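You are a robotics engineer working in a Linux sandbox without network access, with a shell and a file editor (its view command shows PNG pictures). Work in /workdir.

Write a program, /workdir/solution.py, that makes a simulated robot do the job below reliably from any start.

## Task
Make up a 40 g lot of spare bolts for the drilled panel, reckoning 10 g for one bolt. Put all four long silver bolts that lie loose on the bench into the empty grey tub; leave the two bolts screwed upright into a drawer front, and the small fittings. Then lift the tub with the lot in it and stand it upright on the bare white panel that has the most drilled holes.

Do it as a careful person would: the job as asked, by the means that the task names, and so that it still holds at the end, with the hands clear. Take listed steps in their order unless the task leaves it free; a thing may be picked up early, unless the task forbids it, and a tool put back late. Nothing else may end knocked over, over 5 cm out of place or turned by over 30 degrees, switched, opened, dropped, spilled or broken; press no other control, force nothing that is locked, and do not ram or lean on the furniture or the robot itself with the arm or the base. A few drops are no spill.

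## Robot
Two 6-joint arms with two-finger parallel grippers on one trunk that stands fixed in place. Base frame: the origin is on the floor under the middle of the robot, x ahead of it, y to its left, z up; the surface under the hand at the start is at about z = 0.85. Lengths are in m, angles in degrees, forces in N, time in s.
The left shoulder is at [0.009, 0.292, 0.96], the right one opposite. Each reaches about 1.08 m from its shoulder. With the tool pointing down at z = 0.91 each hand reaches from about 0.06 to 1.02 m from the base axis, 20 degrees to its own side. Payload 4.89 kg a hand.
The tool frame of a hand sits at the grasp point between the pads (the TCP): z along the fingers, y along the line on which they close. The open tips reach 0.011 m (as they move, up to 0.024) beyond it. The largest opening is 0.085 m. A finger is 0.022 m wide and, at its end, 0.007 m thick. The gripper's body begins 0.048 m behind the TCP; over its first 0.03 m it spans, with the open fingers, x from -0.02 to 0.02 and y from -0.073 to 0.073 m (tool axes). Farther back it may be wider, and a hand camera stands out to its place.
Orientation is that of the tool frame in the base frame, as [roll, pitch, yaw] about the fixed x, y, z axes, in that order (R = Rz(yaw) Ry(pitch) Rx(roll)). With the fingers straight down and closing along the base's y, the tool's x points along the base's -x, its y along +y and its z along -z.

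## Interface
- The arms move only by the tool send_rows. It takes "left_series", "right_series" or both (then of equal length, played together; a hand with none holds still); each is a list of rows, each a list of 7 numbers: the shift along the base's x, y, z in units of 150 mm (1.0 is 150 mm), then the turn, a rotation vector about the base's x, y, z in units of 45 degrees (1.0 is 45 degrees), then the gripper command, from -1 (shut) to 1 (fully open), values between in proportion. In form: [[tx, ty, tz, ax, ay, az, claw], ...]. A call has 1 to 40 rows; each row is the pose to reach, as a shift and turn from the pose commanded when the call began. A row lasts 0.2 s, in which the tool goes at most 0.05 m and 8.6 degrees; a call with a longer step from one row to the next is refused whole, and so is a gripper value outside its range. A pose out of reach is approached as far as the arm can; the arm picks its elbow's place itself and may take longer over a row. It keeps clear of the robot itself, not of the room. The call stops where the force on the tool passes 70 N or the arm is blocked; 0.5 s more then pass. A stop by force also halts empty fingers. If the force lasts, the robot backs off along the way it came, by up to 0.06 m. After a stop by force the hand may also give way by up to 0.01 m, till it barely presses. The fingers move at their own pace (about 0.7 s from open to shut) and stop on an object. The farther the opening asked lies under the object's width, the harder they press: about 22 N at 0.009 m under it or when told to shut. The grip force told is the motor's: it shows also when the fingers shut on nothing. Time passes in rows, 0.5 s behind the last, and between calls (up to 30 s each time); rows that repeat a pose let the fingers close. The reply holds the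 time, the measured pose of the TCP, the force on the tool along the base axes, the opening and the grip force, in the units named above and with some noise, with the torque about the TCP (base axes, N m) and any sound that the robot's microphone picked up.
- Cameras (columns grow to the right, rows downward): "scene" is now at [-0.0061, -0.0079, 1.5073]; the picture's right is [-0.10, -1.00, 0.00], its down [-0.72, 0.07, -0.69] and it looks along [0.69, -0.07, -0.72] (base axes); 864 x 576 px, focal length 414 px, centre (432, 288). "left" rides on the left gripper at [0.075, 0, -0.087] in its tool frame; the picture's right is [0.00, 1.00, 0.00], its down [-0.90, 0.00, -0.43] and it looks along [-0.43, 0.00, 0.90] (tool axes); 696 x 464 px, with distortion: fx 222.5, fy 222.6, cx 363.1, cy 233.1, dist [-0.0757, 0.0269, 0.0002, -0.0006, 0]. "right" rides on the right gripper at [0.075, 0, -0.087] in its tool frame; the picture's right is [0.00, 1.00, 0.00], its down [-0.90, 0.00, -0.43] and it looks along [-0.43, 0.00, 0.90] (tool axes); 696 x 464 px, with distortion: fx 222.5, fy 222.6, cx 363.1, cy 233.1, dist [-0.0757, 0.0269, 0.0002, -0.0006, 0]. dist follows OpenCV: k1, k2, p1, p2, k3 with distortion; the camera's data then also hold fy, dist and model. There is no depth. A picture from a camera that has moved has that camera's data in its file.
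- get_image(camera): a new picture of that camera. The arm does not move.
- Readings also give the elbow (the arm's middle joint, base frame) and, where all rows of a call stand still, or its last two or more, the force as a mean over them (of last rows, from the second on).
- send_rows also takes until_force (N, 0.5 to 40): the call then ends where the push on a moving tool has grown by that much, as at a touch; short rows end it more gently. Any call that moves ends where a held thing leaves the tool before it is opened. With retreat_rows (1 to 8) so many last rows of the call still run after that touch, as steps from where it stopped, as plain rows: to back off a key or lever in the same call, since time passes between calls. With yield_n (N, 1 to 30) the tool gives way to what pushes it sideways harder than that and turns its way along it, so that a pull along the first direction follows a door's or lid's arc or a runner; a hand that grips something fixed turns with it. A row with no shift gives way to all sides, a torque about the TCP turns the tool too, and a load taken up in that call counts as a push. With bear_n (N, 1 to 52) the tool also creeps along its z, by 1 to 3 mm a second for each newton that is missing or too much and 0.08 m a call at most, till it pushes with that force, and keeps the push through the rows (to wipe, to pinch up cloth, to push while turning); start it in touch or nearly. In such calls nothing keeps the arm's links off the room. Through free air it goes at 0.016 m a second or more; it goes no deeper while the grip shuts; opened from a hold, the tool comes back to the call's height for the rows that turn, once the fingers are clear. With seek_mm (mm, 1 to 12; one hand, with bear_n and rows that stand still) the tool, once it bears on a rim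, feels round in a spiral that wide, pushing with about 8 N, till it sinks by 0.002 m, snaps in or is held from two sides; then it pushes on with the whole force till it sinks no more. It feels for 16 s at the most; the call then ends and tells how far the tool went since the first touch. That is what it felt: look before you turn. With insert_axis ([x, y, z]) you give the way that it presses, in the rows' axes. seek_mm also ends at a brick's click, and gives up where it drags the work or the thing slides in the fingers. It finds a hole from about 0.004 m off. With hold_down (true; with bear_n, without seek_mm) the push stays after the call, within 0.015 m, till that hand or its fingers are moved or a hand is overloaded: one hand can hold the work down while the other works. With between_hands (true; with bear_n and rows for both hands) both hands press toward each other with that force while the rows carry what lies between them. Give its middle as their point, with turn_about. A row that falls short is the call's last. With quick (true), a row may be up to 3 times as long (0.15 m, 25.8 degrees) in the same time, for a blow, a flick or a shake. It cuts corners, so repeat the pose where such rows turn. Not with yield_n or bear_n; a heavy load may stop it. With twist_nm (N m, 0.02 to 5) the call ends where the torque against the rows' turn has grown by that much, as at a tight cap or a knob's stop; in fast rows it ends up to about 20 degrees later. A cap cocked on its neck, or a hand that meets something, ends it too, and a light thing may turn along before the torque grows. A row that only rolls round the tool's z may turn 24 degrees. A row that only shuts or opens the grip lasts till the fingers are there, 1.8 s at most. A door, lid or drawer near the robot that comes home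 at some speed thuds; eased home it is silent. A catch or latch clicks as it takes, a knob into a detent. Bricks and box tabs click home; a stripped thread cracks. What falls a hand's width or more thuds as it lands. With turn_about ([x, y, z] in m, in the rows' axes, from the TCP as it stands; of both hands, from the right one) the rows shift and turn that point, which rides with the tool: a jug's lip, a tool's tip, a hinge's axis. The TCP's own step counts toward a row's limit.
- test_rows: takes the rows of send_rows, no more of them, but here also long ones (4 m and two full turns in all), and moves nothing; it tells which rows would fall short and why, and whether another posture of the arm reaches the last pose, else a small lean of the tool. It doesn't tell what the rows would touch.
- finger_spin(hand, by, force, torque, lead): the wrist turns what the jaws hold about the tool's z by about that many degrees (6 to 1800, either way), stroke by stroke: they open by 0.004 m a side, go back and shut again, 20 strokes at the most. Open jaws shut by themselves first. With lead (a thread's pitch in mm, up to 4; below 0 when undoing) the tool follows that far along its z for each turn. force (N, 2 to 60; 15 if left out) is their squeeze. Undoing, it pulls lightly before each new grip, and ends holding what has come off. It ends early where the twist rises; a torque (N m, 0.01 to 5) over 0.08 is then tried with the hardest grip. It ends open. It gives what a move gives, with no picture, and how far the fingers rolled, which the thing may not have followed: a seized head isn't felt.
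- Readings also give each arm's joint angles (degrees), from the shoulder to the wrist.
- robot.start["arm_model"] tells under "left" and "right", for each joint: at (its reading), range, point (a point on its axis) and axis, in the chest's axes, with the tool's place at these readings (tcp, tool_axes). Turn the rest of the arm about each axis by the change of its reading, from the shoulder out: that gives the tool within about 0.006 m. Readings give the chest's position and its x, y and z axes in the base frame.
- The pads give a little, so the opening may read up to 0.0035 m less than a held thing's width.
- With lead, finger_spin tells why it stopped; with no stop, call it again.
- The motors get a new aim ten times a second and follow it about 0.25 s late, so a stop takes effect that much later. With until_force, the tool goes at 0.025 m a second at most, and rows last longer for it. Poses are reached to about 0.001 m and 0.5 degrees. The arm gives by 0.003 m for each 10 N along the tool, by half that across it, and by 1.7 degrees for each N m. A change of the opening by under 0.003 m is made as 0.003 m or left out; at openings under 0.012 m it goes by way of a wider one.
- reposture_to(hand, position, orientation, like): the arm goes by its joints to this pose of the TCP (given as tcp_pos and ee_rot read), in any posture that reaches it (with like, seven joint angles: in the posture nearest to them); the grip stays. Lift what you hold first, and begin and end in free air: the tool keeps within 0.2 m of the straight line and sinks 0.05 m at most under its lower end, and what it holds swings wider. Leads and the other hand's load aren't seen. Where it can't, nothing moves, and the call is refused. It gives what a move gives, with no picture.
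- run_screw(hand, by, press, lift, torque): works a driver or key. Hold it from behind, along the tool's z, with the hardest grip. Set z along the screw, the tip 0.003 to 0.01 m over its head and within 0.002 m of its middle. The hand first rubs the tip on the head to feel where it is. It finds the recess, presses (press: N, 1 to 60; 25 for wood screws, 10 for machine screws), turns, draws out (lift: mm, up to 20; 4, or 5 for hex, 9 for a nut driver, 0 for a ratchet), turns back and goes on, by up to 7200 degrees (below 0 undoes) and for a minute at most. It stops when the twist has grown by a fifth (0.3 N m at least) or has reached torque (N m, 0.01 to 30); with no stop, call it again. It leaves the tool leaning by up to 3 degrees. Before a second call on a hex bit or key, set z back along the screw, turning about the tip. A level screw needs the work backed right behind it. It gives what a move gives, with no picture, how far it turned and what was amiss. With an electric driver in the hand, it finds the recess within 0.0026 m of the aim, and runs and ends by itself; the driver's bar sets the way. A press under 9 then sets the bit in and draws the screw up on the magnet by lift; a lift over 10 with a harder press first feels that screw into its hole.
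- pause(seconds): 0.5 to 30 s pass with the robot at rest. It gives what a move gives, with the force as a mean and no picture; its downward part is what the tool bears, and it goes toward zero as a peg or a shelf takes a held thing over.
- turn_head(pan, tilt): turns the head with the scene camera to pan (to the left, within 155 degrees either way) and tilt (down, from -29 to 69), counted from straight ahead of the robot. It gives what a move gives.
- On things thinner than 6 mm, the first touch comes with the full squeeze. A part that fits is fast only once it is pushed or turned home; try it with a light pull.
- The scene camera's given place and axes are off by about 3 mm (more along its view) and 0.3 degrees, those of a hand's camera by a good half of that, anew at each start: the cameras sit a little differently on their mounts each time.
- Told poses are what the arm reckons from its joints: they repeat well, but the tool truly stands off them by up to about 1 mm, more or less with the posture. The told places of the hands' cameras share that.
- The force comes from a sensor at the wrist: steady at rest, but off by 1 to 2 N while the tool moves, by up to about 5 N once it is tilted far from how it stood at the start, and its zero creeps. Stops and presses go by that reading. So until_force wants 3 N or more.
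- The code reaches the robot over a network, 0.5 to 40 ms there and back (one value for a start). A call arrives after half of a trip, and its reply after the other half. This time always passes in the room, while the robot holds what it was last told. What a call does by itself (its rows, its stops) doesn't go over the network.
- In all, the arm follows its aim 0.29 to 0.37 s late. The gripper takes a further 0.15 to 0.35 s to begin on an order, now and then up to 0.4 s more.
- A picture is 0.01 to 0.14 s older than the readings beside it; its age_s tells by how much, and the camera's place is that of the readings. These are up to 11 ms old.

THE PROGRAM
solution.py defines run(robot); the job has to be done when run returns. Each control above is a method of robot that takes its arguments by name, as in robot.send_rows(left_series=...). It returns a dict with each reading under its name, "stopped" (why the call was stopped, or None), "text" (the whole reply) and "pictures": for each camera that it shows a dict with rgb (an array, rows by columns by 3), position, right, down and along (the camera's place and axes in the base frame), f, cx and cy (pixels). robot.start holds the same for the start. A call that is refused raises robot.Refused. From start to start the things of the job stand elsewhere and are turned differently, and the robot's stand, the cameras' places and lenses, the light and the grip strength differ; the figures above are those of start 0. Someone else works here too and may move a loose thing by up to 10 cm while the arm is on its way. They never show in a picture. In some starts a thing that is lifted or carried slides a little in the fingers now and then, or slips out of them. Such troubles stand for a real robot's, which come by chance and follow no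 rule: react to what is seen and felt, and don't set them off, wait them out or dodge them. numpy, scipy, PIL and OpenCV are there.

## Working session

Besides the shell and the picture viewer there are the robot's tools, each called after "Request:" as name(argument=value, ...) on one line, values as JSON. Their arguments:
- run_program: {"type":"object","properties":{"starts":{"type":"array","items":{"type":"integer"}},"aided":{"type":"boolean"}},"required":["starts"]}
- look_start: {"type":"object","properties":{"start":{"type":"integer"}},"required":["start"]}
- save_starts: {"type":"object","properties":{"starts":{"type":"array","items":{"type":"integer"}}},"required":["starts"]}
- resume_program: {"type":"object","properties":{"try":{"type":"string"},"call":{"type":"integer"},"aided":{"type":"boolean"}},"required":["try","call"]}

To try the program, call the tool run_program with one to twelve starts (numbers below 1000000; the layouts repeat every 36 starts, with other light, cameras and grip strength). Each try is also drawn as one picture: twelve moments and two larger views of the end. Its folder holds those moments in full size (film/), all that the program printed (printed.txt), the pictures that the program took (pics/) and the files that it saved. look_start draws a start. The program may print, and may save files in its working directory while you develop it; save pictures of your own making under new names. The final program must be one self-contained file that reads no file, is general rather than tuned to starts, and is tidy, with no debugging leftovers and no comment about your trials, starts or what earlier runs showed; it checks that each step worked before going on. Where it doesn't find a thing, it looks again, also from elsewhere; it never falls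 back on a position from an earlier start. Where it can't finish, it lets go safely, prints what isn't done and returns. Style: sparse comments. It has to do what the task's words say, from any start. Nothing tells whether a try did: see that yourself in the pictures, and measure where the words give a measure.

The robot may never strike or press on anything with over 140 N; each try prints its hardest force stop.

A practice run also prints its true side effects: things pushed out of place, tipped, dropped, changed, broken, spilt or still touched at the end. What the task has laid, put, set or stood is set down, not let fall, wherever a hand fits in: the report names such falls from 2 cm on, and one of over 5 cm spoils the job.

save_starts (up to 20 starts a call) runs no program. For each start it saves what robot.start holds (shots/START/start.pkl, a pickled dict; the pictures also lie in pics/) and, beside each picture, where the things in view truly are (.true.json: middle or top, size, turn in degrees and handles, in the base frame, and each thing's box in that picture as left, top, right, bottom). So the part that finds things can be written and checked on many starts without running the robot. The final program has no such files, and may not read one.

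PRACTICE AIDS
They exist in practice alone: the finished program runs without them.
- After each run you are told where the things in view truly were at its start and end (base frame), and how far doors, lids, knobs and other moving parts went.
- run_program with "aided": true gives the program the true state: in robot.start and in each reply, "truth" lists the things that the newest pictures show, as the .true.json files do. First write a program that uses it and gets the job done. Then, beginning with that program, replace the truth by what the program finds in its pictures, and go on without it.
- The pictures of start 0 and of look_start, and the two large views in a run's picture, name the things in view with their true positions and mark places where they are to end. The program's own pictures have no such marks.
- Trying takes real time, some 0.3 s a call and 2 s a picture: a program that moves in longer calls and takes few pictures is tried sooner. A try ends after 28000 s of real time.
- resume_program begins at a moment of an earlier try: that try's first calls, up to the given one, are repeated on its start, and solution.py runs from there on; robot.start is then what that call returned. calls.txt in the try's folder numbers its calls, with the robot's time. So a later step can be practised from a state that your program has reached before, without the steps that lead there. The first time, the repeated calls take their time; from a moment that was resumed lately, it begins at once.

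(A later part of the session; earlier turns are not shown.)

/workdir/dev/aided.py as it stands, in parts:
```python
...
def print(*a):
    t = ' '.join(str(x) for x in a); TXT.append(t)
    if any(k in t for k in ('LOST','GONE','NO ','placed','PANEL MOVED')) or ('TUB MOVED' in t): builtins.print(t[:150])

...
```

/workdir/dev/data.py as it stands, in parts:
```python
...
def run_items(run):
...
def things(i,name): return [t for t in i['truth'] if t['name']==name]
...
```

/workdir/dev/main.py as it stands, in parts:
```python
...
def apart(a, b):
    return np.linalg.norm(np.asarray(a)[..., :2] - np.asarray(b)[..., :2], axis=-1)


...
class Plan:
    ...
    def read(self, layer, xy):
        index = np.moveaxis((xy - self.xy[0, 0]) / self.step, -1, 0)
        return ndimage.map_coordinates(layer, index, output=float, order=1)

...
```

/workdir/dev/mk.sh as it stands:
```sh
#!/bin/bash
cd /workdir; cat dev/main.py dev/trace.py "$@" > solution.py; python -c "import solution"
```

Request:
run_program(starts=[122,123,124,125,126,127,128,129,130,131,132,133], aided=true)

```text
start 122: the program ran to its end; ended at 186 s after 108 calls; force stops 0; side effects: none; picture: runs/027_start122/film.png
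truly, at the start (base frame, m): spare cam bolt middle [0.557, 0.362, 0.853], turned -135.0 degrees; glue tub middle [0.486, 0.472, 0.893], turned 52.0 degrees; spare cam bolt middle [0.681, 0.369, 0.853], turned -95.0 degrees; spare cam bolt middle [0.347, 0.556, 0.853], turned -35.0 degrees; spare cam bolt middle [0.373, 0.687, 0.853], turned -135.0 degrees; drilled panel middle [0.897, 0.255, 0.857], turned -105.0 degrees; side panel runner roller middle [0.462, 0.765, 0.868], turned to 0.0 degrees (shut 0.0, open 360.0); drawer knob middle [0.638, 0.659, 0.871], turned -44.0 degrees; plain drawer front middle [0.638, 0.659, 0.856], turned -44.0 degrees; drawer runner middle [0.368, 0.864, 0.867], turned -46.0 degrees; inspection sticker middle [0.678, 0.557, 0.862], turned -38.0 degrees; runner side panel middle [0.382, 0.877, 0.856], turned -46.0 degrees; right bench drawer middle [0.485, 0.584, 0.729], slid to 0.0 (shut 0.0, open 0.38)
truly, at the end (base frame, m): glue tub middle [0.894, 0.256, 0.908], turned 26.0 degrees; spare cam bolt middle [0.905, 0.267, 0.872], turned 76.0 degrees; spare cam bolt middle [0.909, 0.245, 0.872], turned -59.0 degrees; drilled panel middle [0.897, 0.255, 0.857], turned -105.0 degrees
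truly, parts that move: side panel runner roller turns from 0 (shut) to 360 (open) degrees: 0 at the start, 0 to 0 on the way, 0 at the end; right bench drawer slides from 0 (shut) to 380 (open) mm: 0 at the start, 0 to 0 on the way, 0 at the end; screwdriver bit turns from 0 (shut) to 360 (open) degrees: 0 at the start, 0 to 0 on the way, 0 at the end; clutch collar turns from 0 (shut) to 315 (open) degrees: 315 at the start, 315 to 315 on the way, 315 at the end
Done: the tub with the four bolts stands on the drilled panel.

start 123: the program ran to its end; ended at 205 s after 121 calls; force stops 0; side effects: none; picture: runs/027_start123/film.png
truly, at the start (base frame, m): spare cam bolt middle [0.6, -0.188, 0.853], turned 180.0 degrees; glue tub middle [0.545, 0.015, 0.893], turned 162.0 degrees; spare cam bolt middle [0.692, -0.271, 0.853], turned -140.0 degrees; spare cam bolt middle [0.588, 0.098, 0.853], turned -80.0 degrees; spare cam bolt middle [0.7, 0.172, 0.853], turned 180.0 degrees; drilled panel middle [0.65, -0.387, 0.857], turned -1.0 degrees; inspection sticker middle [0.823, -0.136, 0.862], turned -83.0 degrees
truly, at the end (base frame, m): spare cam bolt middle [0.651, -0.402, 0.875], turned 161.0 degrees; glue tub middle [0.65, -0.386, 0.908], turned 119.0 degrees; spare cam bolt middle [0.637, -0.392, 0.875], turned 134.0 degrees; spare cam bolt middle [0.653, -0.387, 0.872], turned -123.0 degrees; spare cam bolt middle [0.641, -0.366, 0.872], turned -70.0 degrees; drilled panel middle [0.65, -0.387, 0.857], turned -1.0 degrees
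truly, parts that move: side panel runner roller turns from 0 (shut) to 360 (open) degrees: 0 at the start, 0 to 0 on the way, 0 at the end; right bench drawer slides from 0 (shut) to 380 (open) mm: 0 at the start, 0 to 0 on the way, 0 at the end; screwdriver bit turns from 0 (shut) to 360 (open) degrees: 0 at the start, 0 to 0 on the way, 0 at the end; clutch collar turns from 0 (shut) to 315 (open) degrees: 315 at the start, 315 to 315 on the way, 315 at the end
Done: the tub with the four bolts stands on the drilled panel.

start 124: the program ran to its end; ended at 224 s after 118 calls; force stops 0; side effects: none; picture: runs/027_start124/film.png
truly, at the start (base frame, m): spare cam bolt middle [0.6, -0.188, 0.853], turned 180.0 degrees; glue tub middle [0.719, 0.014, 0.893], turned -86.0 degrees; spare cam bolt middle [0.692, -0.271, 0.853], turned -140.0 degrees; spare cam bolt middle [0.588, 0.098, 0.853], turned -80.0 degrees; spare cam bolt middle [0.7, 0.172, 0.853], turned 180.0 degrees; drilled panel middle [0.854, -0.415, 0.857], turned 112.0 degrees; side panel runner roller middle [0.818, 0.164, 0.868], turned to 0.0 degrees (shut 0.0, open 360.0); drawer runner middle [0.821, 0.3, 0.867], turned -91.0 degrees
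truly, at the end (base frame, m): spare cam bolt middle [0.874, -0.424, 0.874], turned -22.0 degrees; glue tub middle [0.856, -0.415, 0.908], turned -115.0 degrees; spare cam bolt middle [0.863, -0.427, 0.875], turned 161.0 degrees; spare cam bolt middle [0.861, -0.406, 0.872], turned -95.0 degrees; spare cam bolt middle [0.856, -0.402, 0.877], turned -34.0 degrees; drilled panel middle [0.854, -0.415, 0.857], turned 112.0 degrees
truly, parts that move: side panel runner roller turns from 0 (shut) to 360 (open) degrees: 0 at the start, 0 to 0 on the way, 0 at the end; right bench drawer slides from 0 (shut) to 380 (open) mm: 0 at the start, 0 to 0 on the way, 0 at the end; screwdriver bit turns from 0 (shut) to 360 (open) degrees: 0 at the start, 0 to 0 on the way, 0 at the end; clutch collar turns from 0 (shut) to 315 (open) degrees: 315 at the start, 315 to 315 on the way, 315 at the end
Done: the tub with the four bolts stands on the drilled panel.

start 125: the program ran to its end; ended at 204 s after 112 calls; force stops 0; side effects: none; picture: runs/027_start125/film.png
truly, at the start (base frame, m): spare cam bolt middle [0.6, -0.138, 0.853], turned 180.0 degrees; glue tub middle [0.595, 0.061, 0.893], turned -100.0 degrees; spare cam bolt middle [0.692, -0.221, 0.853], turned -140.0 degrees; spare cam bolt middle [0.588, 0.148, 0.853], turned -80.0 degrees; spare cam bolt middle [0.7, 0.222, 0.853], turned 180.0 degrees; drilled panel middle [0.742, -0.397, 0.857], turned 24.0 degrees
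truly, at the end (base frame, m): spare cam bolt middle [0.765, -0.398, 0.874], turned 161.0 degrees; glue tub middle [0.742, -0.397, 0.908], turned -137.0 degrees; spare cam bolt middle [0.738, -0.409, 0.876], turned 156.0 degrees; spare cam bolt middle [0.749, -0.404, 0.872], turned 49.0 degrees; spare cam bolt middle [0.73, -0.404, 0.876], turned 124.0 degrees; drilled panel middle [0.742, -0.397, 0.857], turned 24.0 degrees
truly, parts that move: side panel runner roller turns from 0 (shut) to 360 (open) degrees: 0 at the start, 0 to 0 on the way, 0 at the end; right bench drawer slides from 0 (shut) to 380 (open) mm: 0 at the start, 0 to 0 on the way, 0 at the end; screwdriver bit turns from 0 (shut) to 360 (open) degrees: 0 at the start, 0 to 0 on the way, 0 at the end; clutch collar turns from 0 (shut) to 315 (open) degrees: 315 at the start, 315 to 315 on the way, 315 at the end
Done: the tub with the four bolts stands on the drilled panel.

start 126: the program ran to its end; ended at 205 s after 117 calls; force stops 0; side effects: none; picture: runs/027_start126/film.png
truly, at the start (base frame, m): spare cam bolt middle [0.6, -0.188, 0.853], turned 180.0 degrees; glue tub middle [0.56, -0.007, 0.893], turned 141.0 degrees; spare cam bolt middle [0.692, -0.271, 0.853], turned -140.0 degrees; spare cam bolt middle [0.588, 0.098, 0.853], turned -80.0 degrees; spare cam bolt middle [0.7, 0.172, 0.853], turned 180.0 degrees; drilled panel middle [0.676, -0.466, 0.857], turned 84.0 degrees
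truly, at the end (base frame, m): glue tub middle [0.676, -0.464, 0.908], turned 97.0 degrees; spare cam bolt middle [0.66, -0.453, 0.872], turned -49.0 degrees; drilled panel middle [0.676, -0.466, 0.857], turned 84.0 degrees
truly, parts that move: right bench drawer slides from 0 (shut) to 380 (open) mm: 0 at the start, 0 to 0 on the way, 0 at the end; side panel runner roller turns from 0 (shut) to 360 (open) degrees: 0 at the start, 0 to 0 on the way, 0 at the end; screwdriver bit turns from 0 (shut) to 360 (open) degrees: 0 at the start, 0 to 0 on the way, 0 at the end; clutch collar turns from 0 (shut) to 315 (open) degrees: 315 at the start, 315 to 315 on the way, 315 at the end
Done: the tub with the four bolts stands on the drilled panel.

start 127: the program ran to its end; ended at 250 s after 135 calls; force stops 0; side effects: none; picture: runs/027_start127/film.png
truly, at the start (base frame, m): spare cam bolt middle [0.6, -0.188, 0.853], turned -180.0 degrees; glue tub middle [0.621, -0.042, 0.893], turned 110.0 degrees; spare cam bolt middle [0.588, 0.098, 0.853], turned -80.0 degrees; spare cam bolt middle [0.7, 0.172, 0.853], turned -180.0 degrees; drilled panel middle [0.767, -0.488, 0.857], turned 56.0 degrees
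truly, at the end (base frame, m): spare cam bolt middle [0.771, -0.505, 0.876], turned 156.0 degrees; glue tub middle [0.767, -0.487, 0.908], turned 72.0 degrees; spare cam bolt middle [0.769, -0.497, 0.876], turned 125.0 degrees; drilled panel middle [0.767, -0.488, 0.857], turned 56.0 degrees
truly, parts that move: right bench drawer slides from 0 (shut) to 380 (open) mm: 0 at the start, 0 to 0 on the way, 0 at the end; side panel runner roller turns from 0 (shut) to 360 (open) degrees: 0 at the start, 0 to 0 on the way, 0 at the end; screwdriver bit turns from 0 (shut) to 360 (open) degrees: 0 at the start, 0 to 0 on the way, 0 at the end; clutch collar turns from 0 (shut) to 315 (open) degrees: 315 at the start, 315 to 315 on the way, 315 at the end
Done: the tub with the four bolts stands on the drilled panel.

start 128: the program ran to its end; ended at 201 s after 116 calls; force stops 0; side effects: none; picture: runs/027_start128/film.png
truly, at the start (base frame, m): spare cam bolt middle [0.6, -0.188, 0.853], turned 180.0 degrees; glue tub middle [0.634, -0.009, 0.893], turned 45.0 degrees; spare cam bolt middle [0.588, 0.098, 0.853], turned -80.0 degrees; spare cam bolt middle [0.7, 0.172, 0.853], turned 180.0 degrees; drilled panel middle [0.657, -0.462, 0.857], turned 79.0 degrees
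truly, at the end (base frame, m): spare cam bolt middle [0.61, -0.447, 0.872], turned 150.0 degrees; glue tub middle [0.591, -0.434, 0.908], turned 4.0 degrees; spare cam bolt middle [0.593, -0.424, 0.877], turned -55.0 degrees; drilled panel middle [0.593, -0.435, 0.857], turned 79.0 degrees
truly, parts that move: right bench drawer slides from 0 (shut) to 380 (open) mm: 0 at the start, 0 to 0 on the way, 0 at the end; side panel runner roller turns from 0 (shut) to 360 (open) degrees: 0 at the start, 0 to 0 on the way, 0 at the end; screwdriver bit turns from 0 (shut) to 360 (open) degrees: 0 at the start, 0 to 0 on the way, 0 at the end; clutch collar turns from 0 (shut) to 315 (open) degrees: 315 at the start, 315 to 315 on the way, 315 at the end
Done: the tub with the four bolts stands on the drilled panel.

start 129: the program ran to its end; ended at 181 s after 109 calls; force stops 0; side effects: none; picture: runs/027_start129/film.png
truly, at the start (base frame, m): spare cam bolt middle [0.6, -0.188, 0.853], turned 180.0 degrees; glue tub middle [0.683, -0.1, 0.893], turned -148.0 degrees; spare cam bolt middle [0.692, -0.271, 0.853], turned -140.0 degrees; spare cam bolt middle [0.588, 0.098, 0.853], turned -80.0 degrees; spare cam bolt middle [0.7, 0.172, 0.853], turned 180.0 degrees; drilled panel middle [0.766, -0.491, 0.857], turned 131.0 degrees
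truly, at the end (base frame, m): glue tub middle [0.764, -0.488, 0.908], turned -179.0 degrees; spare cam bolt middle [0.762, -0.486, 0.878], turned -110.0 degrees; spare cam bolt middle [0.76, -0.498, 0.881], turned 121.0 degrees; drilled panel middle [0.766, -0.491, 0.857], turned 131.0 degrees
truly, parts that move: right bench drawer slides from 0 (shut) to 380 (open) mm: 0 at the start, 0 to 0 on the way, 0 at the end; side panel runner roller turns from 0 (shut) to 360 (open) degrees: 0 at the start, 0 to 0 on the way, 0 at the end; screwdriver bit turns from 0 (shut) to 360 (open) degrees: 0 at the start, 0 to 0 on the way, 0 at the end
Done: the tub with the four bolts stands on the drilled panel.

start 130: the program ran to its end; ended at 279 s after 147 calls; force stops 0; side effects: none; picture: runs/027_start130/film.png
truly, at the start (base frame, m): spare cam bolt middle [0.6, -0.188, 0.853], turned 180.0 degrees; glue tub middle [0.597, -0.056, 0.893], turned 83.0 degrees; spare cam bolt middle [0.588, 0.098, 0.853], turned -80.0 degrees; spare cam bolt middle [0.7, 0.172, 0.853], turned 180.0 degrees; drilled panel middle [0.714, -0.498, 0.857], turned 92.0 degrees
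truly, at the end (base frame, m): spare cam bolt middle [0.694, -0.487, 0.872], turned -32.0 degrees; glue tub middle [0.714, -0.498, 0.908], turned 43.0 degrees; spare cam bolt middle [0.709, -0.489, 0.877], turned 167.0 degrees; drilled panel middle [0.714, -0.498, 0.857], turned 92.0 degrees
truly, parts that move: right bench drawer slides from 0 (shut) to 380 (open) mm: 0 at the start, 0 to 0 on the way, 0 at the end; side panel runner roller turns from 0 (shut) to 360 (open) degrees: 0 at the start, 0 to 0 on the way, 0 at the end; screwdriver bit turns from 0 (shut) to 360 (open) degrees: 0 at the start, 0 to 0 on the way, 0 at the end; clutch collar turns from 0 (shut) to 315 (open) degrees: 315 at the start, 315 to 315 on the way, 315 at the end; screwdriver trigger slides from 0 (shut) to 7 (open) mm: -0 at the start, -0 to -0 on the way, -0 at the end
Done: the tub with the four bolts stands on the drilled panel.

start 131: the program ran to its end; ended at 204 s after 116 calls; force stops 0; side effects: none; picture: runs/027_start131/film.png
truly, at the start (base frame, m): spare cam bolt middle [0.6, -0.138, 0.853], turned 180.0 degrees; glue tub middle [0.696, 0.072, 0.893], turned 179.0 degrees; spare cam bolt middle [0.692, -0.221, 0.853], turned -140.0 degrees; spare cam bolt middle [0.588, 0.148, 0.853], turned -80.0 degrees; spare cam bolt middle [0.7, 0.222, 0.853], turned 180.0 degrees; drilled panel middle [0.792, -0.333, 0.857], turned -8.0 degrees; side panel runner roller middle [0.818, 0.214, 0.868], turned to 0.0 degrees (shut 0.0, open 360.0)
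truly, at the end (base frame, m): spare cam bolt middle [0.782, -0.341, 0.876], turned 18.0 degrees; glue tub middle [0.794, -0.334, 0.908], turned 151.0 degrees; spare cam bolt middle [0.79, -0.345, 0.876], turned 146.0 degrees; spare cam bolt middle [0.789, -0.333, 0.872], turned -91.0 degrees; spare cam bolt middle [0.802, -0.343, 0.876], turned -175.0 degrees; drilled panel middle [0.792, -0.333, 0.857], turned -8.0 degrees
truly, parts that move: side panel runner roller turns from 0 (shut) to 360 (open) degrees: 0 at the start, 0 to 0 on the way, 0 at the end; right bench drawer slides from 0 (shut) to 380 (open) mm: 0 at the start, 0 to 0 on the way, 0 at the end; screwdriver bit turns from 0 (shut) to 360 (open) degrees: 0 at the start, 0 to 0 on the way, 0 at the end; clutch collar turns from 0 (shut) to 315 (open) degrees: 315 at the start, 315 to 315 on the way, 315 at the end; screwdriver trigger slides from 0 (shut) to 7 (open) mm: -0 at the start, -0 to -0 on the way, -0 at the end
Done: the tub with the four bolts stands on the drilled panel.

start 132: the program ran to its end; ended at 211 s after 121 calls; force stops 0; side effects: none; picture: runs/027_start132/film.png
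truly, at the start (base frame, m): spare cam bolt middle [0.327, -0.593, 0.853], turned 135.0 degrees; glue tub middle [0.431, -0.629, 0.893], turned -127.0 degrees; spare cam bolt middle [0.333, -0.716, 0.853], turned 175.0 degrees; spare cam bolt middle [0.52, -0.382, 0.853], turned -125.0 degrees; spare cam bolt middle [0.652, -0.409, 0.853], turned 135.0 degrees; drilled panel middle [0.178, -0.788, 0.857], turned -73.0 degrees
truly, at the end (base frame, m): spare cam bolt middle [0.171, -0.768, 0.872], turned -72.0 degrees; glue tub middle [0.179, -0.789, 0.908], turned -171.0 degrees; spare cam bolt middle [0.169, -0.796, 0.876], turned 89.0 degrees; spare cam bolt middle [0.182, -0.8, 0.872], turned -167.0 degrees; spare cam bolt middle [0.187, -0.796, 0.877], turned 87.0 degrees; drilled panel middle [0.178, -0.788, 0.857], turned -73.0 degrees
truly, parts that move: right bench drawer slides from 0 (shut) to 380 (open) mm: 0 at the start, 0 to 0 on the way, 0 at the end; side panel runner roller turns from 0 (shut) to 360 (open) degrees: 0 at the start, 0 to 0 on the way, 0 at the end; screwdriver bit turns from 0 (shut) to 360 (open) degrees: 0 at the start, 0 to 0 on the way, 0 at the end; clutch collar turns from 0 (shut) to 315 (open) degrees: 315 at the start, 315 to 315 on the way, 315 at the end
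Done: the tub with the four bolts stands on the drilled panel.

start 133: the program ran to its end; ended at 203 s after 118 calls; force stops 0; side effects: none; picture: runs/027_start133/film.png
truly, at the start (base frame, m): spare cam bolt middle [0.6, -0.138, 0.853], turned -180.0 degrees; glue tub middle [0.701, -0.07, 0.893], turned -173.0 degrees; spare cam bolt middle [0.692, -0.221, 0.853], turned -140.0 degrees; spare cam bolt middle [0.588, 0.148, 0.853], turned -80.0 degrees; spare cam bolt middle [0.7, 0.222, 0.853], turned -180.0 degrees; drilled panel middle [0.626, -0.458, 0.857], turned -8.0 degrees
truly, at the end (base frame, m): glue tub middle [0.625, -0.457, 0.908], turned 152.0 degrees; spare cam bolt middle [0.625, -0.468, 0.877], turned -143.0 degrees; spare cam bolt middle [0.604, -0.452, 0.872], turned 163.0 degrees; drilled panel middle [0.626, -0.458, 0.857], turned -8.0 degrees
truly, parts that move: right bench drawer slides from 0 (shut) to 380 (open) mm: 0 at the start, 0 to 0 on the way, 0 at the end; side panel runner roller turns from 0 (shut) to 360 (open) degrees: 0 at the start, 0 to 0 on the way, 0 at the end
Done: the tub with the four bolts stands on the drilled panel.
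```

```bash
cd /workdir && cat > dev/count.py <<'EOF'
import sys; sys.path.insert(0,'dev')
from data import *
from main import apart
for r in sorted(glob.glob(sys.argv[1])):
    its=run_items(r); best=0
    for i in its[-8:]:
        t=things(i,'glue tub')
        if t: best=max(best,sum(apart(b['centre'],t[0]['centre'])<0.035 for b in things(i,'spare cam bolt')))
    loose=[b for i in its[-3:] for b in things(i,'spare cam bolt') if b['centre'][2]<0.8545]
    T=open(r+'/log.txt').read()
    print(r[5:],'in tub',best,'loose',len(loose),'regain',T.count('regain_tub'),'look_over',T.count('left look_over')+T.count('right look_over'),'insp-',T.count('inspect: False'),'!!',T.count('!!'),'shift',T.count('shift_tub:'),
      'floor',min(map(int,re.findall(r'floor change (\d+)',T))),'rim %.2f'%min(map(float,re.findall(r'rim at bottom \w+ \d+ ([-\d.]+)',T))))
EOF
python dev/count.py 'runs/02[67]_start*'
```

```text
026_start109 in tub 4 loose 0 regain 0 look_over 1 insp- 0 !! 0 shift 0 floor 181 rim 0.87
026_start110 in tub 4 loose 0 regain 0 look_over 1 insp- 0 !! 1 shift 0 floor 323 rim 0.82
026_start111 in tub 4 loose 0 regain 0 look_over 1 insp- 0 !! 0 shift 0 floor 208 rim 0.75
026_start112 in tub 4 loose 0 regain 0 look_over 1 insp- 0 !! 0 shift 0 floor 403 rim 1.11
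026_start114 in tub 4 loose 0 regain 0 look_over 2 insp- 0 !! 0 shift 0 floor 463 rim 1.15
026_start115 in tub 4 loose 0 regain 0 look_over 1 insp- 0 !! 0 shift 0 floor 85 rim 0.73
026_start116 in tub 4 loose 0 regain 0 look_over 1 insp- 0 !! 0 shift 0 floor 108 rim 0.98
026_start117 in tub 4 loose 0 regain 0 look_over 1 insp- 0 !! 0 shift 0 floor 209 rim 0.86
026_start118 in tub 4 loose 0 regain 0 look_over 16 insp- 0 !! 0 shift 0 floor 268 rim 0.92
026_start119 in tub 4 loose 0 regain 0 look_over 1 insp- 0 !! 0 shift 0 floor 150 rim 0.55
026_start120 in tub 4 loose 0 regain 0 look_over 5 insp- 0 !! 0 shift 0 floor 167 rim 0.57
026_start121 in tub 4 loose 0 regain 0 look_over 2 insp- 0 !! 0 shift 1 floor 92 rim 0.99
027_start122 in tub 4 loose 0 regain 0 look_over 1 insp- 0 !! 0 shift 0 floor 164 rim 0.94
027_start123 in tub 4 loose 0 regain 0 look_over 1 insp- 0 !! 0 shift 0 floor 322 rim 0.86
027_start124 in tub 4 loose 0 regain 0 look_over 1 insp- 0 !! 0 shift 0 floor 146 rim 0.84
027_start125 in tub 4 loose 0 regain 0 look_over 1 insp- 0 !! 0 shift 0 floor 319 rim 1.01
027_start126 in tub 4 loose 0 regain 0 look_over 1 insp- 0 !! 0 shift 0 floor 256 rim 0.53
027_start127 in tub 4 loose 0 regain 0 look_over 4 insp- 0 !! 0 shift 0 floor 210 rim 0.83
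027_start128 in tub 4 loose 0 regain 0 look_over 1 insp- 0 !! 0 shift 0 floor 174 rim 1.17
027_start129 in tub 4 loose 0 regain 0 look_over 1 insp- 0 !! 0 shift 0 floor 130 rim 0.93
027_start130 in tub 4 loose 0 regain 0 look_over 9 insp- 0 !! 0 shift 0 floor 159 rim 0.85
027_start131 in tub 4 loose 0 regain 0 look_over 1 insp- 0 !! 0 shift 0 floor 205 rim 0.78
027_start132 in tub 4 loose 0 regain 0 look_over 2 insp- 0 !! 0 shift 0 floor 247 rim 0.85
027_start133 in tub 4 loose 0 regain 0 look_over 1 insp- 0 !! 0 shift 0 floor 81 rim 0.81
```

```bash
cd /workdir && cat > dev/blind.py <<'EOF'

# ======== dev: force the fallbacks
_ft, _rs, _ps, CALLS = find_tub, rim_surrounds, panel_stays, dict(rim=0, panel=0)
def find_tub(view, feet, near=None):
    f = sys._getframe(1); names = []
    while f: names.append(f.f_code.co_name); f = f.f_back
    if 'centre_over_tub' in names and 'regain_tub' not in names: return None
    return _ft(view, feet, near)
def rim_surrounds(*a):
    CALLS['rim'] += 1
    return _rs(*a) and CALLS['rim'] not in (1, 3, 4)
def panel_stays(*a):
    CALLS['panel'] += 1
    return _ps(*a) and CALLS['panel'] > 2
EOF
dev/mk.sh dev/blind.py
```

```text
(no output)
```

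Request:
run_program(starts=[134,135,136,137], aided=true)

```text
start 134: the program ran to its end; ended at 484 s after 277 calls; force stops 0; side effects: none; picture: runs/028_start134/film.png
truly, at the start (base frame, m): spare cam bolt middle [0.522, 0.397, 0.853], turned -135.0 degrees; glue tub middle [0.409, 0.668, 0.893], turned 177.0 degrees; spare cam bolt middle [0.646, 0.404, 0.853], turned -95.0 degrees; spare cam bolt middle [0.311, 0.591, 0.853], turned -35.0 degrees; spare cam bolt middle [0.338, 0.723, 0.853], turned -135.0 degrees; drilled panel middle [0.86, 0.309, 0.857], turned 6.0 degrees; drawer knob middle [0.602, 0.694, 0.871], turned -44.0 degrees; inspection sticker middle [0.642, 0.592, 0.862], turned -38.0 degrees
truly, at the end (base frame, m): spare cam bolt middle [0.895, 0.331, 0.872], turned -82.0 degrees; glue tub middle [0.892, 0.313, 0.908], turned 130.0 degrees; spare cam bolt middle [0.916, 0.308, 0.876], turned -5.0 degrees; spare cam bolt middle [0.899, 0.31, 0.872], turned -120.0 degrees; spare cam bolt middle [0.902, 0.317, 0.878], turned 0.0 degrees; drilled panel middle [0.86, 0.309, 0.857], turned 6.0 degrees; inspection sticker middle [0.642, 0.592, 0.862], turned -38.0 degrees
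truly, parts that move: side panel runner roller turns from 0 (shut) to 360 (open) degrees: 0 at the start, 0 to 0 on the way, 0 at the end; right bench drawer slides from 0 (shut) to 380 (open) mm: 0 at the start, 0 to 0 on the way, 0 at the end; screwdriver bit turns from 0 (shut) to 360 (open) degrees: 0 at the start, 0 to 0 on the way, 0 at the end; clutch collar turns from 0 (shut) to 315 (open) degrees: 315 at the start, 315 to 315 on the way, 315 at the end
Trying again: the panel is not where it was.
Done: the tub with the four bolts stands on the drilled panel.

start 135: the program ran to its end; ended at 370 s after 222 calls; force stops 0; side effects: none; picture: runs/028_start135/film.png
truly, at the start (base frame, m): spare cam bolt middle [0.362, -0.557, 0.853], turned 135.0 degrees; glue tub middle [0.482, -0.533, 0.893], turned -144.0 degrees; spare cam bolt middle [0.369, -0.681, 0.853], turned 175.0 degrees; spare cam bolt middle [0.556, -0.347, 0.853], turned -125.0 degrees; spare cam bolt middle [0.687, -0.373, 0.853], turned 135.0 degrees; drilled panel middle [0.359, -0.867, 0.857], turned 145.0 degrees
truly, at the end (base frame, m): spare cam bolt middle [0.335, -0.848, 0.872], turned 127.0 degrees; glue tub middle [0.334, -0.848, 0.908], turned 176.0 degrees; spare cam bolt middle [0.344, -0.862, 0.872], turned 105.0 degrees; drilled panel middle [0.359, -0.867, 0.857], turned 145.0 degrees; inspection sticker middle [0.557, -0.678, 0.862], turned -128.0 degrees
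truly, parts that move: right bench drawer slides from 0 (shut) to 380 (open) mm: 0 at the start, 0 to 0 on the way, 0 at the end; side panel runner roller turns from 0 (shut) to 360 (open) degrees: 0 at the start, 0 to 0 on the way, 0 at the end; screwdriver bit turns from 0 (shut) to 360 (open) degrees: 0 at the start, 0 to 0 on the way, 0 at the end; clutch collar turns from 0 (shut) to 315 (open) degrees: 315 at the start, 315 to 315 on the way, 315 at the end
Trying again: the panel is not where it was.
Done: the tub with the four bolts stands on the drilled panel.

start 136: the program ran to its end; ended at 474 s after 251 calls; force stops 0; side effects: none; picture: runs/028_start136/film.png
truly, at the start (base frame, m): spare cam bolt middle [0.6, -0.138, 0.853], turned -180.0 degrees; glue tub middle [0.626, 0.225, 0.893], turned -50.0 degrees; spare cam bolt middle [0.692, -0.221, 0.853], turned -140.0 degrees; spare cam bolt middle [0.588, 0.148, 0.853], turned -80.0 degrees; drilled panel middle [0.859, -0.334, 0.857], turned -71.0 degrees
truly, at the end (base frame, m): glue tub middle [0.85, -0.304, 0.908], turned -91.0 degrees; spare cam bolt middle [0.837, -0.316, 0.877], turned 97.0 degrees; spare cam bolt middle [0.846, -0.311, 0.872], turned -27.0 degrees; spare cam bolt middle [0.834, -0.29, 0.872], turned -47.0 degrees; drilled panel middle [0.859, -0.334, 0.857], turned -71.0 degrees
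truly, parts that move: side panel runner roller turns from 0 (shut) to 360 (open) degrees: 0 at the start, 0 to 0 on the way, 0 at the end; right bench drawer slides from 0 (shut) to 380 (open) mm: 0 at the start, 0 to 0 on the way, 0 at the end; screwdriver bit turns from 0 (shut) to 360 (open) degrees: 0 at the start, 0 to 0 on the way, 0 at the end; clutch collar turns from 0 (shut) to 315 (open) degrees: 315 at the start, 315 to 315 on the way, 315 at the end; screwdriver trigger slides from 0 (shut) to 7 (open) mm: -0 at the start, -0 to -0 on the way, -0 at the end; direction switch slides from 0 (shut) to 12 (open) mm: 0 at the start, 0 to 0 on the way, 0 at the end
Trying again: the panel is not where it was.
Done: the tub with the four bolts stands on the drilled panel.

start 137: the program ran to its end; ended at 420 s after 261 calls; force stops 0; side effects: none; picture: runs/028_start137/film.png
truly, at the start (base frame, m): spare cam bolt middle [0.397, -0.522, 0.853], turned 135.0 degrees; glue tub middle [0.571, -0.384, 0.893], turned -129.0 degrees; spare cam bolt middle [0.404, -0.646, 0.853], turned 175.0 degrees; spare cam bolt middle [0.591, -0.311, 0.853], turned -125.0 degrees; spare cam bolt middle [0.723, -0.338, 0.853], turned 135.0 degrees; drilled panel middle [0.308, -0.827, 0.857], turned 67.0 degrees; inspection sticker middle [0.592, -0.642, 0.862], turned -128.0 degrees
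truly, at the end (base frame, m): spare cam bolt middle [0.322, -0.802, 0.872], turned 147.0 degrees; glue tub middle [0.322, -0.796, 0.908], turned 165.0 degrees; spare cam bolt middle [0.313, -0.806, 0.877], turned 80.0 degrees; drilled panel middle [0.308, -0.827, 0.857], turned 67.0 degrees; inspection sticker middle [0.592, -0.642, 0.862], turned -128.0 degrees
truly, parts that move: side panel runner roller turns from 0 (shut) to 360 (open) degrees: 0 at the start, 0 to 0 on the way, 0 at the end; right bench drawer slides from 0 (shut) to 380 (open) mm: 0 at the start, 0 to 0 on the way, 0 at the end; screwdriver bit turns from 0 (shut) to 360 (open) degrees: 0 at the start, 0 to 0 on the way, 0 at the end
Trying again: the panel is not where it was.
Done: the tub with the four bolts stands on the drilled panel.
```

```bash
cd /workdir && python dev/count.py 'runs/028_start*' | cut -c1-60; awk 'length>120{print FILENAME": "FNR}' dev/main.py; python -m pyflakes dev/main.py 2>&1 | head; diff dev/v3.py dev/main.py | grep '^>' | cut -c1-125 | sed -n 1,14p; cp dev/main.py solution.py; cp dev/main.py dev/v4.py
```

```text
028_start134 in tub 4 loose 0 regain 42 look_over 3 insp- 0 
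028_start135 in tub 4 loose 0 regain 36 look_over 2 insp- 0 
028_start136 in tub 4 loose 0 regain 34 look_over 4 insp- 0 
028_start137 in tub 4 loose 0 regain 43 look_over 2 insp- 0 
python3.13: No module named pyflakes
> PLAIN, CREDIBLE, FAINT = 0.7, 1.15, 1.8  # bounds on the doubt that a thing is a bolt
>     """Middle and radius of the bright rim near a guess, and the share of the rim in view that keeps to it."""
>             return circle, 0
>     return circle, on_circle.sum() / seen.sum() * (seen.mean() > 0.58)
> 
> 
> def ring_score(plan):
>     """For each cell, how well the edges run along a circle of the rim's size round it, bright or dark alike."""
>     slopes = [sum(part * ndimage.gaussian_filter(layer, 0.0008 / plan.step, order) / plan.step
>                   for part, order in ((1, (1, 0)), (1j, (0, 1)))) for layer in (plan.light, plan.warmth)]
>     doubled, power = (ndimage.gaussian_filter(sum(terms), 0.001 / plan.step)
>                       for terms in (np.square(slopes), np.abs(slopes) ** 2))
>     edges = doubled / (power + 20 ** 2) * plan.seen
>     score, count = np.zeros(edges.shape), np.zeros(edges.shape)
```

Request:
run_program(starts=[144,145,146,147,148,149,150,151,152,153,154,155])

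```text
start 144: the program ran to its end; ended at 197 s after 111 calls; force stops 0; side effects: none; picture: runs/029_start144/film.png
truly, at the start (base frame, m): spare cam bolt middle [0.6, -0.138, 0.853], turned 180.0 degrees; glue tub middle [0.674, -0.115, 0.893], turned -8.0 degrees; spare cam bolt middle [0.692, -0.221, 0.853], turned -140.0 degrees; spare cam bolt middle [0.588, 0.148, 0.853], turned -80.0 degrees; spare cam bolt middle [0.7, 0.222, 0.853], turned 180.0 degrees; drilled panel middle [0.75, -0.428, 0.857], turned 107.0 degrees
truly, at the end (base frame, m): glue tub middle [0.748, -0.428, 0.908], turned -36.0 degrees; spare cam bolt middle [0.762, -0.422, 0.878], turned -165.0 degrees; drilled panel middle [0.75, -0.428, 0.857], turned 107.0 degrees
truly, parts that move: right bench drawer slides from 0 (shut) to 380 (open) mm: 0 at the start, 0 to 0 on the way, 0 at the end; side panel runner roller turns from 0 (shut) to 360 (open) degrees: 0 at the start, 0 to 0 on the way, 0 at the end
Done: the tub with the four bolts stands on the drilled panel.

start 145: the program ran to its end; ended at 173 s after 106 calls; force stops 0; side effects: none; picture: runs/029_start145/film.png
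truly, at the start (base frame, m): spare cam bolt middle [0.557, 0.362, 0.853], turned -135.0 degrees; glue tub middle [0.631, 0.446, 0.893], turned 30.0 degrees; spare cam bolt middle [0.347, 0.556, 0.853], turned -35.0 degrees; spare cam bolt middle [0.373, 0.687, 0.853], turned -135.0 degrees; drilled panel middle [0.85, 0.249, 0.857], turned -104.0 degrees; drawer knob middle [0.638, 0.659, 0.871], turned -44.0 degrees; side panel runner roller middle [0.462, 0.765, 0.868], turned to 0.0 degrees (shut 0.0, open 360.0); plain drawer front middle [0.638, 0.659, 0.856], turned -44.0 degrees; inspection sticker middle [0.678, 0.557, 0.862], turned -38.0 degrees
truly, at the end (base frame, m): spare cam bolt middle [0.844, 0.235, 0.872], turned 46.0 degrees; glue tub middle [0.847, 0.251, 0.908], turned 11.0 degrees; spare cam bolt middle [0.851, 0.25, 0.872], turned -109.0 degrees; spare cam bolt middle [0.856, 0.254, 0.877], turned -176.0 degrees; spare cam bolt middle [0.852, 0.274, 0.874], turned -154.0 degrees; drilled panel middle [0.85, 0.249, 0.857], turned -104.0 degrees
truly, parts that move: side panel runner roller turns from 0 (shut) to 360 (open) degrees: 0 at the start, 0 to 0 on the way, 0 at the end; right bench drawer slides from 0 (shut) to 380 (open) mm: 0 at the start, 0 to 0 on the way, 0 at the end; screwdriver bit turns from 0 (shut) to 360 (open) degrees: 0 at the start, 0 to 0 on the way, 0 at the end; clutch collar turns from 0 (shut) to 315 (open) degrees: 315 at the start, 315 to 315 on the way, 315 at the end; screwdriver trigger slides from 0 (shut) to 7 (open) mm: -0 at the start, -0 to -0 on the way, -0 at the end
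Done: the tub with the four bolts stands on the drilled panel.

start 146: the program ran to its end; ended at 192 s after 111 calls; force stops 0; side effects: none; picture: runs/029_start146/film.png
truly, at the start (base frame, m): spare cam bolt middle [0.6, -0.188, 0.853], turned 180.0 degrees; glue tub middle [0.554, 0.175, 0.893], turned -104.0 degrees; spare cam bolt middle [0.692, -0.271, 0.853], turned -140.0 degrees; spare cam bolt middle [0.588, 0.098, 0.853], turned -80.0 degrees; spare cam bolt middle [0.7, 0.172, 0.853], turned 180.0 degrees; drilled panel middle [0.695, -0.397, 0.857], turned -168.0 degrees; inspection sticker middle [0.823, -0.136, 0.862], turned -83.0 degrees
truly, at the end (base frame, m): spare cam bolt middle [0.686, -0.385, 0.872], turned 140.0 degrees; glue tub middle [0.697, -0.398, 0.908], turned -154.0 degrees; spare cam bolt middle [0.691, -0.408, 0.872], turned 165.0 degrees; spare cam bolt middle [0.713, -0.399, 0.872], turned -156.0 degrees; spare cam bolt middle [0.707, -0.403, 0.876], turned -80.0 degrees; drilled panel middle [0.695, -0.397, 0.857], turned -168.0 degrees
truly, parts that move: side panel runner roller turns from 0 (shut) to 360 (open) degrees: 0 at the start, 0 to 0 on the way, 0 at the end; right bench drawer slides from 0 (shut) to 380 (open) mm: 0 at the start, 0 to 0 on the way, 0 at the end; screwdriver bit turns from 0 (shut) to 360 (open) degrees: 0 at the start, 0 to 0 on the way, 0 at the end; clutch collar turns from 0 (shut) to 315 (open) degrees: 315 at the start, 315 to 315 on the way, 315 at the end
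Done: the tub with the four bolts stands on the drilled panel.

start 147: the program ran to its end; ended at 202 s after 119 calls; force stops 0; side effects: none; picture: runs/029_start147/film.png
truly, at the start (base frame, m): spare cam bolt middle [0.6, -0.138, 0.853], turned 180.0 degrees; glue tub middle [0.707, 0.113, 0.893], turned -134.0 degrees; spare cam bolt middle [0.692, -0.221, 0.853], turned -140.0 degrees; spare cam bolt middle [0.588, 0.148, 0.853], turned -80.0 degrees; spare cam bolt middle [0.7, 0.222, 0.853], turned 180.0 degrees; drilled panel middle [0.739, -0.424, 0.857], turned -90.0 degrees; side panel runner roller middle [0.818, 0.214, 0.868], turned to 0.0 degrees (shut 0.0, open 360.0)
truly, at the end (base frame, m): spare cam bolt middle [0.762, -0.42, 0.872], turned -175.0 degrees; glue tub middle [0.739, -0.423, 0.908], turned -176.0 degrees; spare cam bolt middle [0.755, -0.418, 0.872], turned 5.0 degrees; spare cam bolt middle [0.739, -0.438, 0.876], turned 47.0 degrees; spare cam bolt middle [0.734, -0.427, 0.872], turned 140.0 degrees; drilled panel middle [0.739, -0.424, 0.857], turned -90.0 degrees
truly, parts that move: side panel runner roller turns from 0 (shut) to 360 (open) degrees: 0 at the start, 0 to 0 on the way, 0 at the end; right bench drawer slides from 0 (shut) to 380 (open) mm: 0 at the start, 0 to 0 on the way, 0 at the end; screwdriver bit turns from 0 (shut) to 360 (open) degrees: 0 at the start, 0 to 0 on the way, 0 at the end; clutch collar turns from 0 (shut) to 315 (open) degrees: 315 at the start, 315 to 315 on the way, 315 at the end
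Done: the tub with the four bolts stands on the drilled panel.

start 148: the program ran to its end; ended at 183 s after 109 calls; force stops 0; side effects: none; picture: runs/029_start148/film.png
truly, at the start (base frame, m): spare cam bolt middle [0.592, 0.327, 0.853], turned -135.0 degrees; glue tub middle [0.427, 0.436, 0.893], turned -169.0 degrees; spare cam bolt middle [0.382, 0.521, 0.853], turned -35.0 degrees; spare cam bolt middle [0.409, 0.652, 0.853], turned -135.0 degrees; drilled panel middle [0.82, 0.2, 0.857], turned -100.0 degrees
truly, at the end (base frame, m): glue tub middle [0.82, 0.261, 0.908], turned 166.0 degrees; spare cam bolt middle [0.832, 0.257, 0.878], turned -132.0 degrees; spare cam bolt middle [0.826, 0.27, 0.872], turned -70.0 degrees; spare cam bolt middle [0.818, 0.262, 0.877], turned 171.0 degrees; drilled panel middle [0.821, 0.261, 0.857], turned -99.0 degrees
truly, parts that move: side panel runner roller turns from 0 (shut) to 360 (open) degrees: 0 at the start, 0 to 0 on the way, 0 at the end; right bench drawer slides from 0 (shut) to 380 (open) mm: 0 at the start, 0 to 0 on the way, 0 at the end; screwdriver bit turns from 0 (shut) to 360 (open) degrees: 0 at the start, 0 to 0 on the way, 0 at the end; clutch collar turns from 0 (shut) to 315 (open) degrees: 315 at the start, 315 to 315 on the way, 315 at the end
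Done: the tub with the four bolts stands on the drilled panel.

start 149: the program ran to its end; ended at 203 s after 125 calls; force stops 0; side effects: none; picture: runs/029_start149/film.png
truly, at the start (base frame, m): spare cam bolt middle [0.6, -0.138, 0.853], turned -180.0 degrees; glue tub middle [0.714, -0.09, 0.893], turned 12.0 degrees; spare cam bolt middle [0.692, -0.221, 0.853], turned -140.0 degrees; spare cam bolt middle [0.588, 0.148, 0.853], turned -80.0 degrees; spare cam bolt middle [0.7, 0.222, 0.853], turned -180.0 degrees; drilled panel middle [0.823, -0.365, 0.857], turned 172.0 degrees
truly, at the end (base frame, m): glue tub middle [0.822, -0.365, 0.908], turned -9.0 degrees; spare cam bolt middle [0.834, -0.385, 0.874], turned -49.0 degrees; drilled panel middle [0.823, -0.365, 0.857], turned 172.0 degrees
truly, parts that move: right bench drawer slides from 0 (shut) to 380 (open) mm: 0 at the start, 0 to 0 on the way, 0 at the end; side panel runner roller turns from 0 (shut) to 360 (open) degrees: 0 at the start, 0 to 0 on the way, 0 at the end
Done: the tub with the four bolts stands on the drilled panel.

start 150: the program ran to its end; ended at 207 s after 124 calls; force stops 0; side effects: none; picture: runs/029_start150/film.png
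truly, at the start (base frame, m): spare cam bolt middle [0.6, -0.138, 0.853], turned 180.0 degrees; glue tub middle [0.542, 0.029, 0.893], turned -89.0 degrees; spare cam bolt middle [0.692, -0.221, 0.853], turned -140.0 degrees; spare cam bolt middle [0.588, 0.148, 0.853], turned -80.0 degrees; spare cam bolt middle [0.7, 0.222, 0.853], turned 180.0 degrees; drilled panel middle [0.73, -0.428, 0.857], turned 61.0 degrees; side panel runner roller middle [0.818, 0.214, 0.868], turned to 0.0 degrees (shut 0.0, open 360.0)
truly, at the end (base frame, m): spare cam bolt middle [0.735, -0.438, 0.875], turned -67.0 degrees; glue tub middle [0.728, -0.427, 0.908], turned -133.0 degrees; spare cam bolt middle [0.706, -0.421, 0.872], turned -17.0 degrees; spare cam bolt middle [0.738, -0.424, 0.872], turned 78.0 degrees; spare cam bolt middle [0.722, -0.433, 0.875], turned -56.0 degrees; drilled panel middle [0.73, -0.428, 0.857], turned 61.0 degrees
truly, parts that move: side panel runner roller turns from 0 (shut) to 360 (open) degrees: 0 at the start, 0 to 0 on the way, 0 at the end; right bench drawer slides from 0 (shut) to 380 (open) mm: 0 at the start, 0 to 0 on the way, 0 at the end; screwdriver bit turns from 0 (shut) to 360 (open) degrees: 0 at the start, 0 to 0 on the way, 0 at the end; clutch collar turns from 0 (shut) to 315 (open) degrees: 315 at the start, 315 to 315 on the way, 315 at the end
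Done: the tub with the four bolts stands on the drilled panel.

start 151: the program ran to its end; ended at 202 s after 119 calls; force stops 0; side effects: none; picture: runs/029_start151/film.png
truly, at the start (base frame, m): spare cam bolt middle [0.6, -0.138, 0.853], turned 180.0 degrees; glue tub middle [0.709, 0.124, 0.893], turned -74.0 degrees; spare cam bolt middle [0.692, -0.221, 0.853], turned -140.0 degrees; spare cam bolt middle [0.588, 0.148, 0.853], turned -80.0 degrees; spare cam bolt middle [0.7, 0.222, 0.853], turned 180.0 degrees; drilled panel middle [0.639, -0.438, 0.857], turned 107.0 degrees
truly, at the end (base frame, m): spare cam bolt middle [0.636, -0.416, 0.872], turned -81.0 degrees; glue tub middle [0.64, -0.439, 0.908], turned -120.0 degrees; spare cam bolt middle [0.634, -0.434, 0.878], turned 14.0 degrees; spare cam bolt middle [0.644, -0.428, 0.872], turned -97.0 degrees; spare cam bolt middle [0.64, -0.448, 0.872], turned 126.0 degrees; drilled panel middle [0.639, -0.438, 0.857], turned 107.0 degrees
truly, parts that move: side panel runner roller turns from 0 (shut) to 360 (open) degrees: 0 at the start, 0 to 0 on the way, 0 at the end; right bench drawer slides from 0 (shut) to 380 (open) mm: 0 at the start, 0 to 0 on the way, 0 at the end; screwdriver bit turns from 0 (shut) to 360 (open) degrees: 0 at the start, 0 to 0 on the way, 0 at the end; clutch collar turns from 0 (shut) to 315 (open) degrees: 315 at the start, 315 to 315 on the way, 315 at the end
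Done: the tub with the four bolts stands on the drilled panel.

start 152: the program ran to its end; ended at 182 s after 114 calls; force stops 0; side effects: none; picture: runs/029_start152/film.png
truly, at the start (base frame, m): spare cam bolt middle [0.522, 0.397, 0.853], turned -135.0 degrees; glue tub middle [0.498, 0.519, 0.893], turned 47.0 degrees; spare cam bolt middle [0.646, 0.404, 0.853], turned -95.0 degrees; spare cam bolt middle [0.311, 0.591, 0.853], turned -35.0 degrees; spare cam bolt middle [0.338, 0.723, 0.853], turned -135.0 degrees; drilled panel middle [0.819, 0.291, 0.857], turned -99.0 degrees; side panel runner roller middle [0.426, 0.801, 0.868], turned to 0.0 degrees (shut 0.0, open 360.0); drawer knob middle [0.602, 0.694, 0.871], turned -44.0 degrees; plain drawer front middle [0.602, 0.694, 0.856], turned -44.0 degrees; inspection sticker middle [0.642, 0.592, 0.862], turned -38.0 degrees; drawer runner middle [0.332, 0.899, 0.867], turned -46.0 degrees
truly, at the end (base frame, m): spare cam bolt middle [0.82, 0.283, 0.872], turned 16.0 degrees; glue tub middle [0.817, 0.289, 0.908], turned 18.0 degrees; spare cam bolt middle [0.829, 0.309, 0.872], turned -119.0 degrees; spare cam bolt middle [0.83, 0.286, 0.876], turned 108.0 degrees; spare cam bolt middle [0.811, 0.295, 0.877], turned -69.0 degrees; drilled panel middle [0.819, 0.291, 0.857], turned -99.0 degrees; inspection sticker middle [0.642, 0.592, 0.862], turned -38.0 degrees
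truly, parts that move: side panel runner roller turns from 0 (shut) to 360 (open) degrees: 0 at the start, 0 to 0 on the way, 0 at the end; right bench drawer slides from 0 (shut) to 380 (open) mm: 0 at the start, 0 to 0 on the way, 0 at the end; screwdriver bit turns from 0 (shut) to 360 (open) degrees: 0 at the start, 0 to 0 on the way, 0 at the end; clutch collar turns from 0 (shut) to 315 (open) degrees: 315 at the start, 315 to 315 on the way, 315 at the end
Done: the tub with the four bolts stands on the drilled panel.

start 153: the program ran to its end; ended at 237 s after 139 calls; force stops 0; side effects: none; picture: runs/029_start153/film.png
truly, at the start (base frame, m): spare cam bolt middle [0.6, -0.138, 0.853], turned -180.0 degrees; glue tub middle [0.707, 0.03, 0.893], turned -48.0 degrees; spare cam bolt middle [0.692, -0.221, 0.853], turned -140.0 degrees; spare cam bolt middle [0.588, 0.148, 0.853], turned -80.0 degrees; spare cam bolt middle [0.7, 0.222, 0.853], turned -180.0 degrees; drilled panel middle [0.708, -0.412, 0.857], turned -156.0 degrees
truly, at the end (base frame, m): spare cam bolt middle [0.704, -0.438, 0.872], turned -98.0 degrees; glue tub middle [0.708, -0.414, 0.908], turned -88.0 degrees; spare cam bolt middle [0.717, -0.421, 0.877], turned 158.0 degrees; spare cam bolt middle [0.707, -0.423, 0.872], turned 55.0 degrees; spare cam bolt middle [0.708, -0.411, 0.876], turned 178.0 degrees; drilled panel middle [0.708, -0.412, 0.857], turned -156.0 degrees
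truly, parts that move: side panel runner roller turns from 0 (shut) to 360 (open) degrees: 0 at the start, 0 to 0 on the way, 0 at the end; right bench drawer slides from 0 (shut) to 380 (open) mm: 0 at the start, 0 to 0 on the way, 0 at the end; screwdriver bit turns from 0 (shut) to 360 (open) degrees: 0 at the start, 0 to 0 on the way, 0 at the end; clutch collar turns from 0 (shut) to 315 (open) degrees: 315 at the start, 315 to 315 on the way, 315 at the end
Done: the tub with the four bolts stands on the drilled panel.

start 154: the program ran to its end; ended at 199 s after 116 calls; force stops 0; side effects: none; picture: runs/029_start154/film.png
truly, at the start (base frame, m): spare cam bolt middle [0.6, -0.138, 0.853], turned 180.0 degrees; glue tub middle [0.624, -0.001, 0.893], turned 74.0 degrees; spare cam bolt middle [0.692, -0.221, 0.853], turned -140.0 degrees; spare cam bolt middle [0.588, 0.148, 0.853], turned -80.0 degrees; spare cam bolt middle [0.7, 0.222, 0.853], turned 180.0 degrees; drilled panel middle [0.697, -0.44, 0.857], turned 126.0 degrees; side panel runner roller middle [0.818, 0.214, 0.868], turned to 0.0 degrees (shut 0.0, open 360.0); drawer knob middle [0.867, 0.015, 0.871], turned -89.0 degrees; drawer runner middle [0.821, 0.35, 0.867], turned -91.0 degrees
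truly, at the end (base frame, m): glue tub middle [0.697, -0.44, 0.908], turned 35.0 degrees; spare cam bolt middle [0.694, -0.452, 0.877], turned 169.0 degrees; drilled panel middle [0.697, -0.44, 0.857], turned 126.0 degrees
truly, parts that move: side panel runner roller turns from 0 (shut) to 360 (open) degrees: 0 at the start, 0 to 0 on the way, 0 at the end; right bench drawer slides from 0 (shut) to 380 (open) mm: 0 at the start, 0 to 0 on the way, 0 at the end
Done: the tub with the four bolts stands on the drilled panel.

start 155: the program ran to its end; ended at 202 s after 119 calls; force stops 0; side effects: none; picture: runs/029_start155/film.png
truly, at the start (base frame, m): spare cam bolt middle [0.6, -0.138, 0.853], turned 180.0 degrees; glue tub middle [0.693, 0.124, 0.893], turned -80.0 degrees; spare cam bolt middle [0.692, -0.221, 0.853], turned -140.0 degrees; spare cam bolt middle [0.588, 0.148, 0.853], turned -80.0 degrees; spare cam bolt middle [0.7, 0.222, 0.853], turned 180.0 degrees; drilled panel middle [0.672, -0.426, 0.857], turned 61.0 degrees; side panel runner roller middle [0.818, 0.214, 0.868], turned to 0.0 degrees (shut 0.0, open 360.0); drawer runner middle [0.821, 0.35, 0.867], turned -91.0 degrees
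truly, at the end (base frame, m): spare cam bolt middle [0.673, -0.417, 0.876], turned -45.0 degrees; glue tub middle [0.675, -0.426, 0.908], turned -115.0 degrees; spare cam bolt middle [0.661, -0.406, 0.872], turned -54.0 degrees; spare cam bolt middle [0.685, -0.424, 0.872], turned -88.0 degrees; spare cam bolt middle [0.689, -0.437, 0.875], turned -20.0 degrees; drilled panel middle [0.672, -0.426, 0.857], turned 61.0 degrees
truly, parts that move: side panel runner roller turns from 0 (shut) to 360 (open) degrees: 0 at the start, 0 to 0 on the way, 0 at the end; right bench drawer slides from 0 (shut) to 380 (open) mm: 0 at the start, 0 to 0 on the way, 0 at the end; screwdriver bit turns from 0 (shut) to 360 (open) degrees: 0 at the start, 0 to 0 on the way, 0 at the end; clutch collar turns from 0 (shut) to 315 (open) degrees: 315 at the start, 315 to 315 on the way, 315 at the end
Done: the tub with the four bolts stands on the drilled panel.
```

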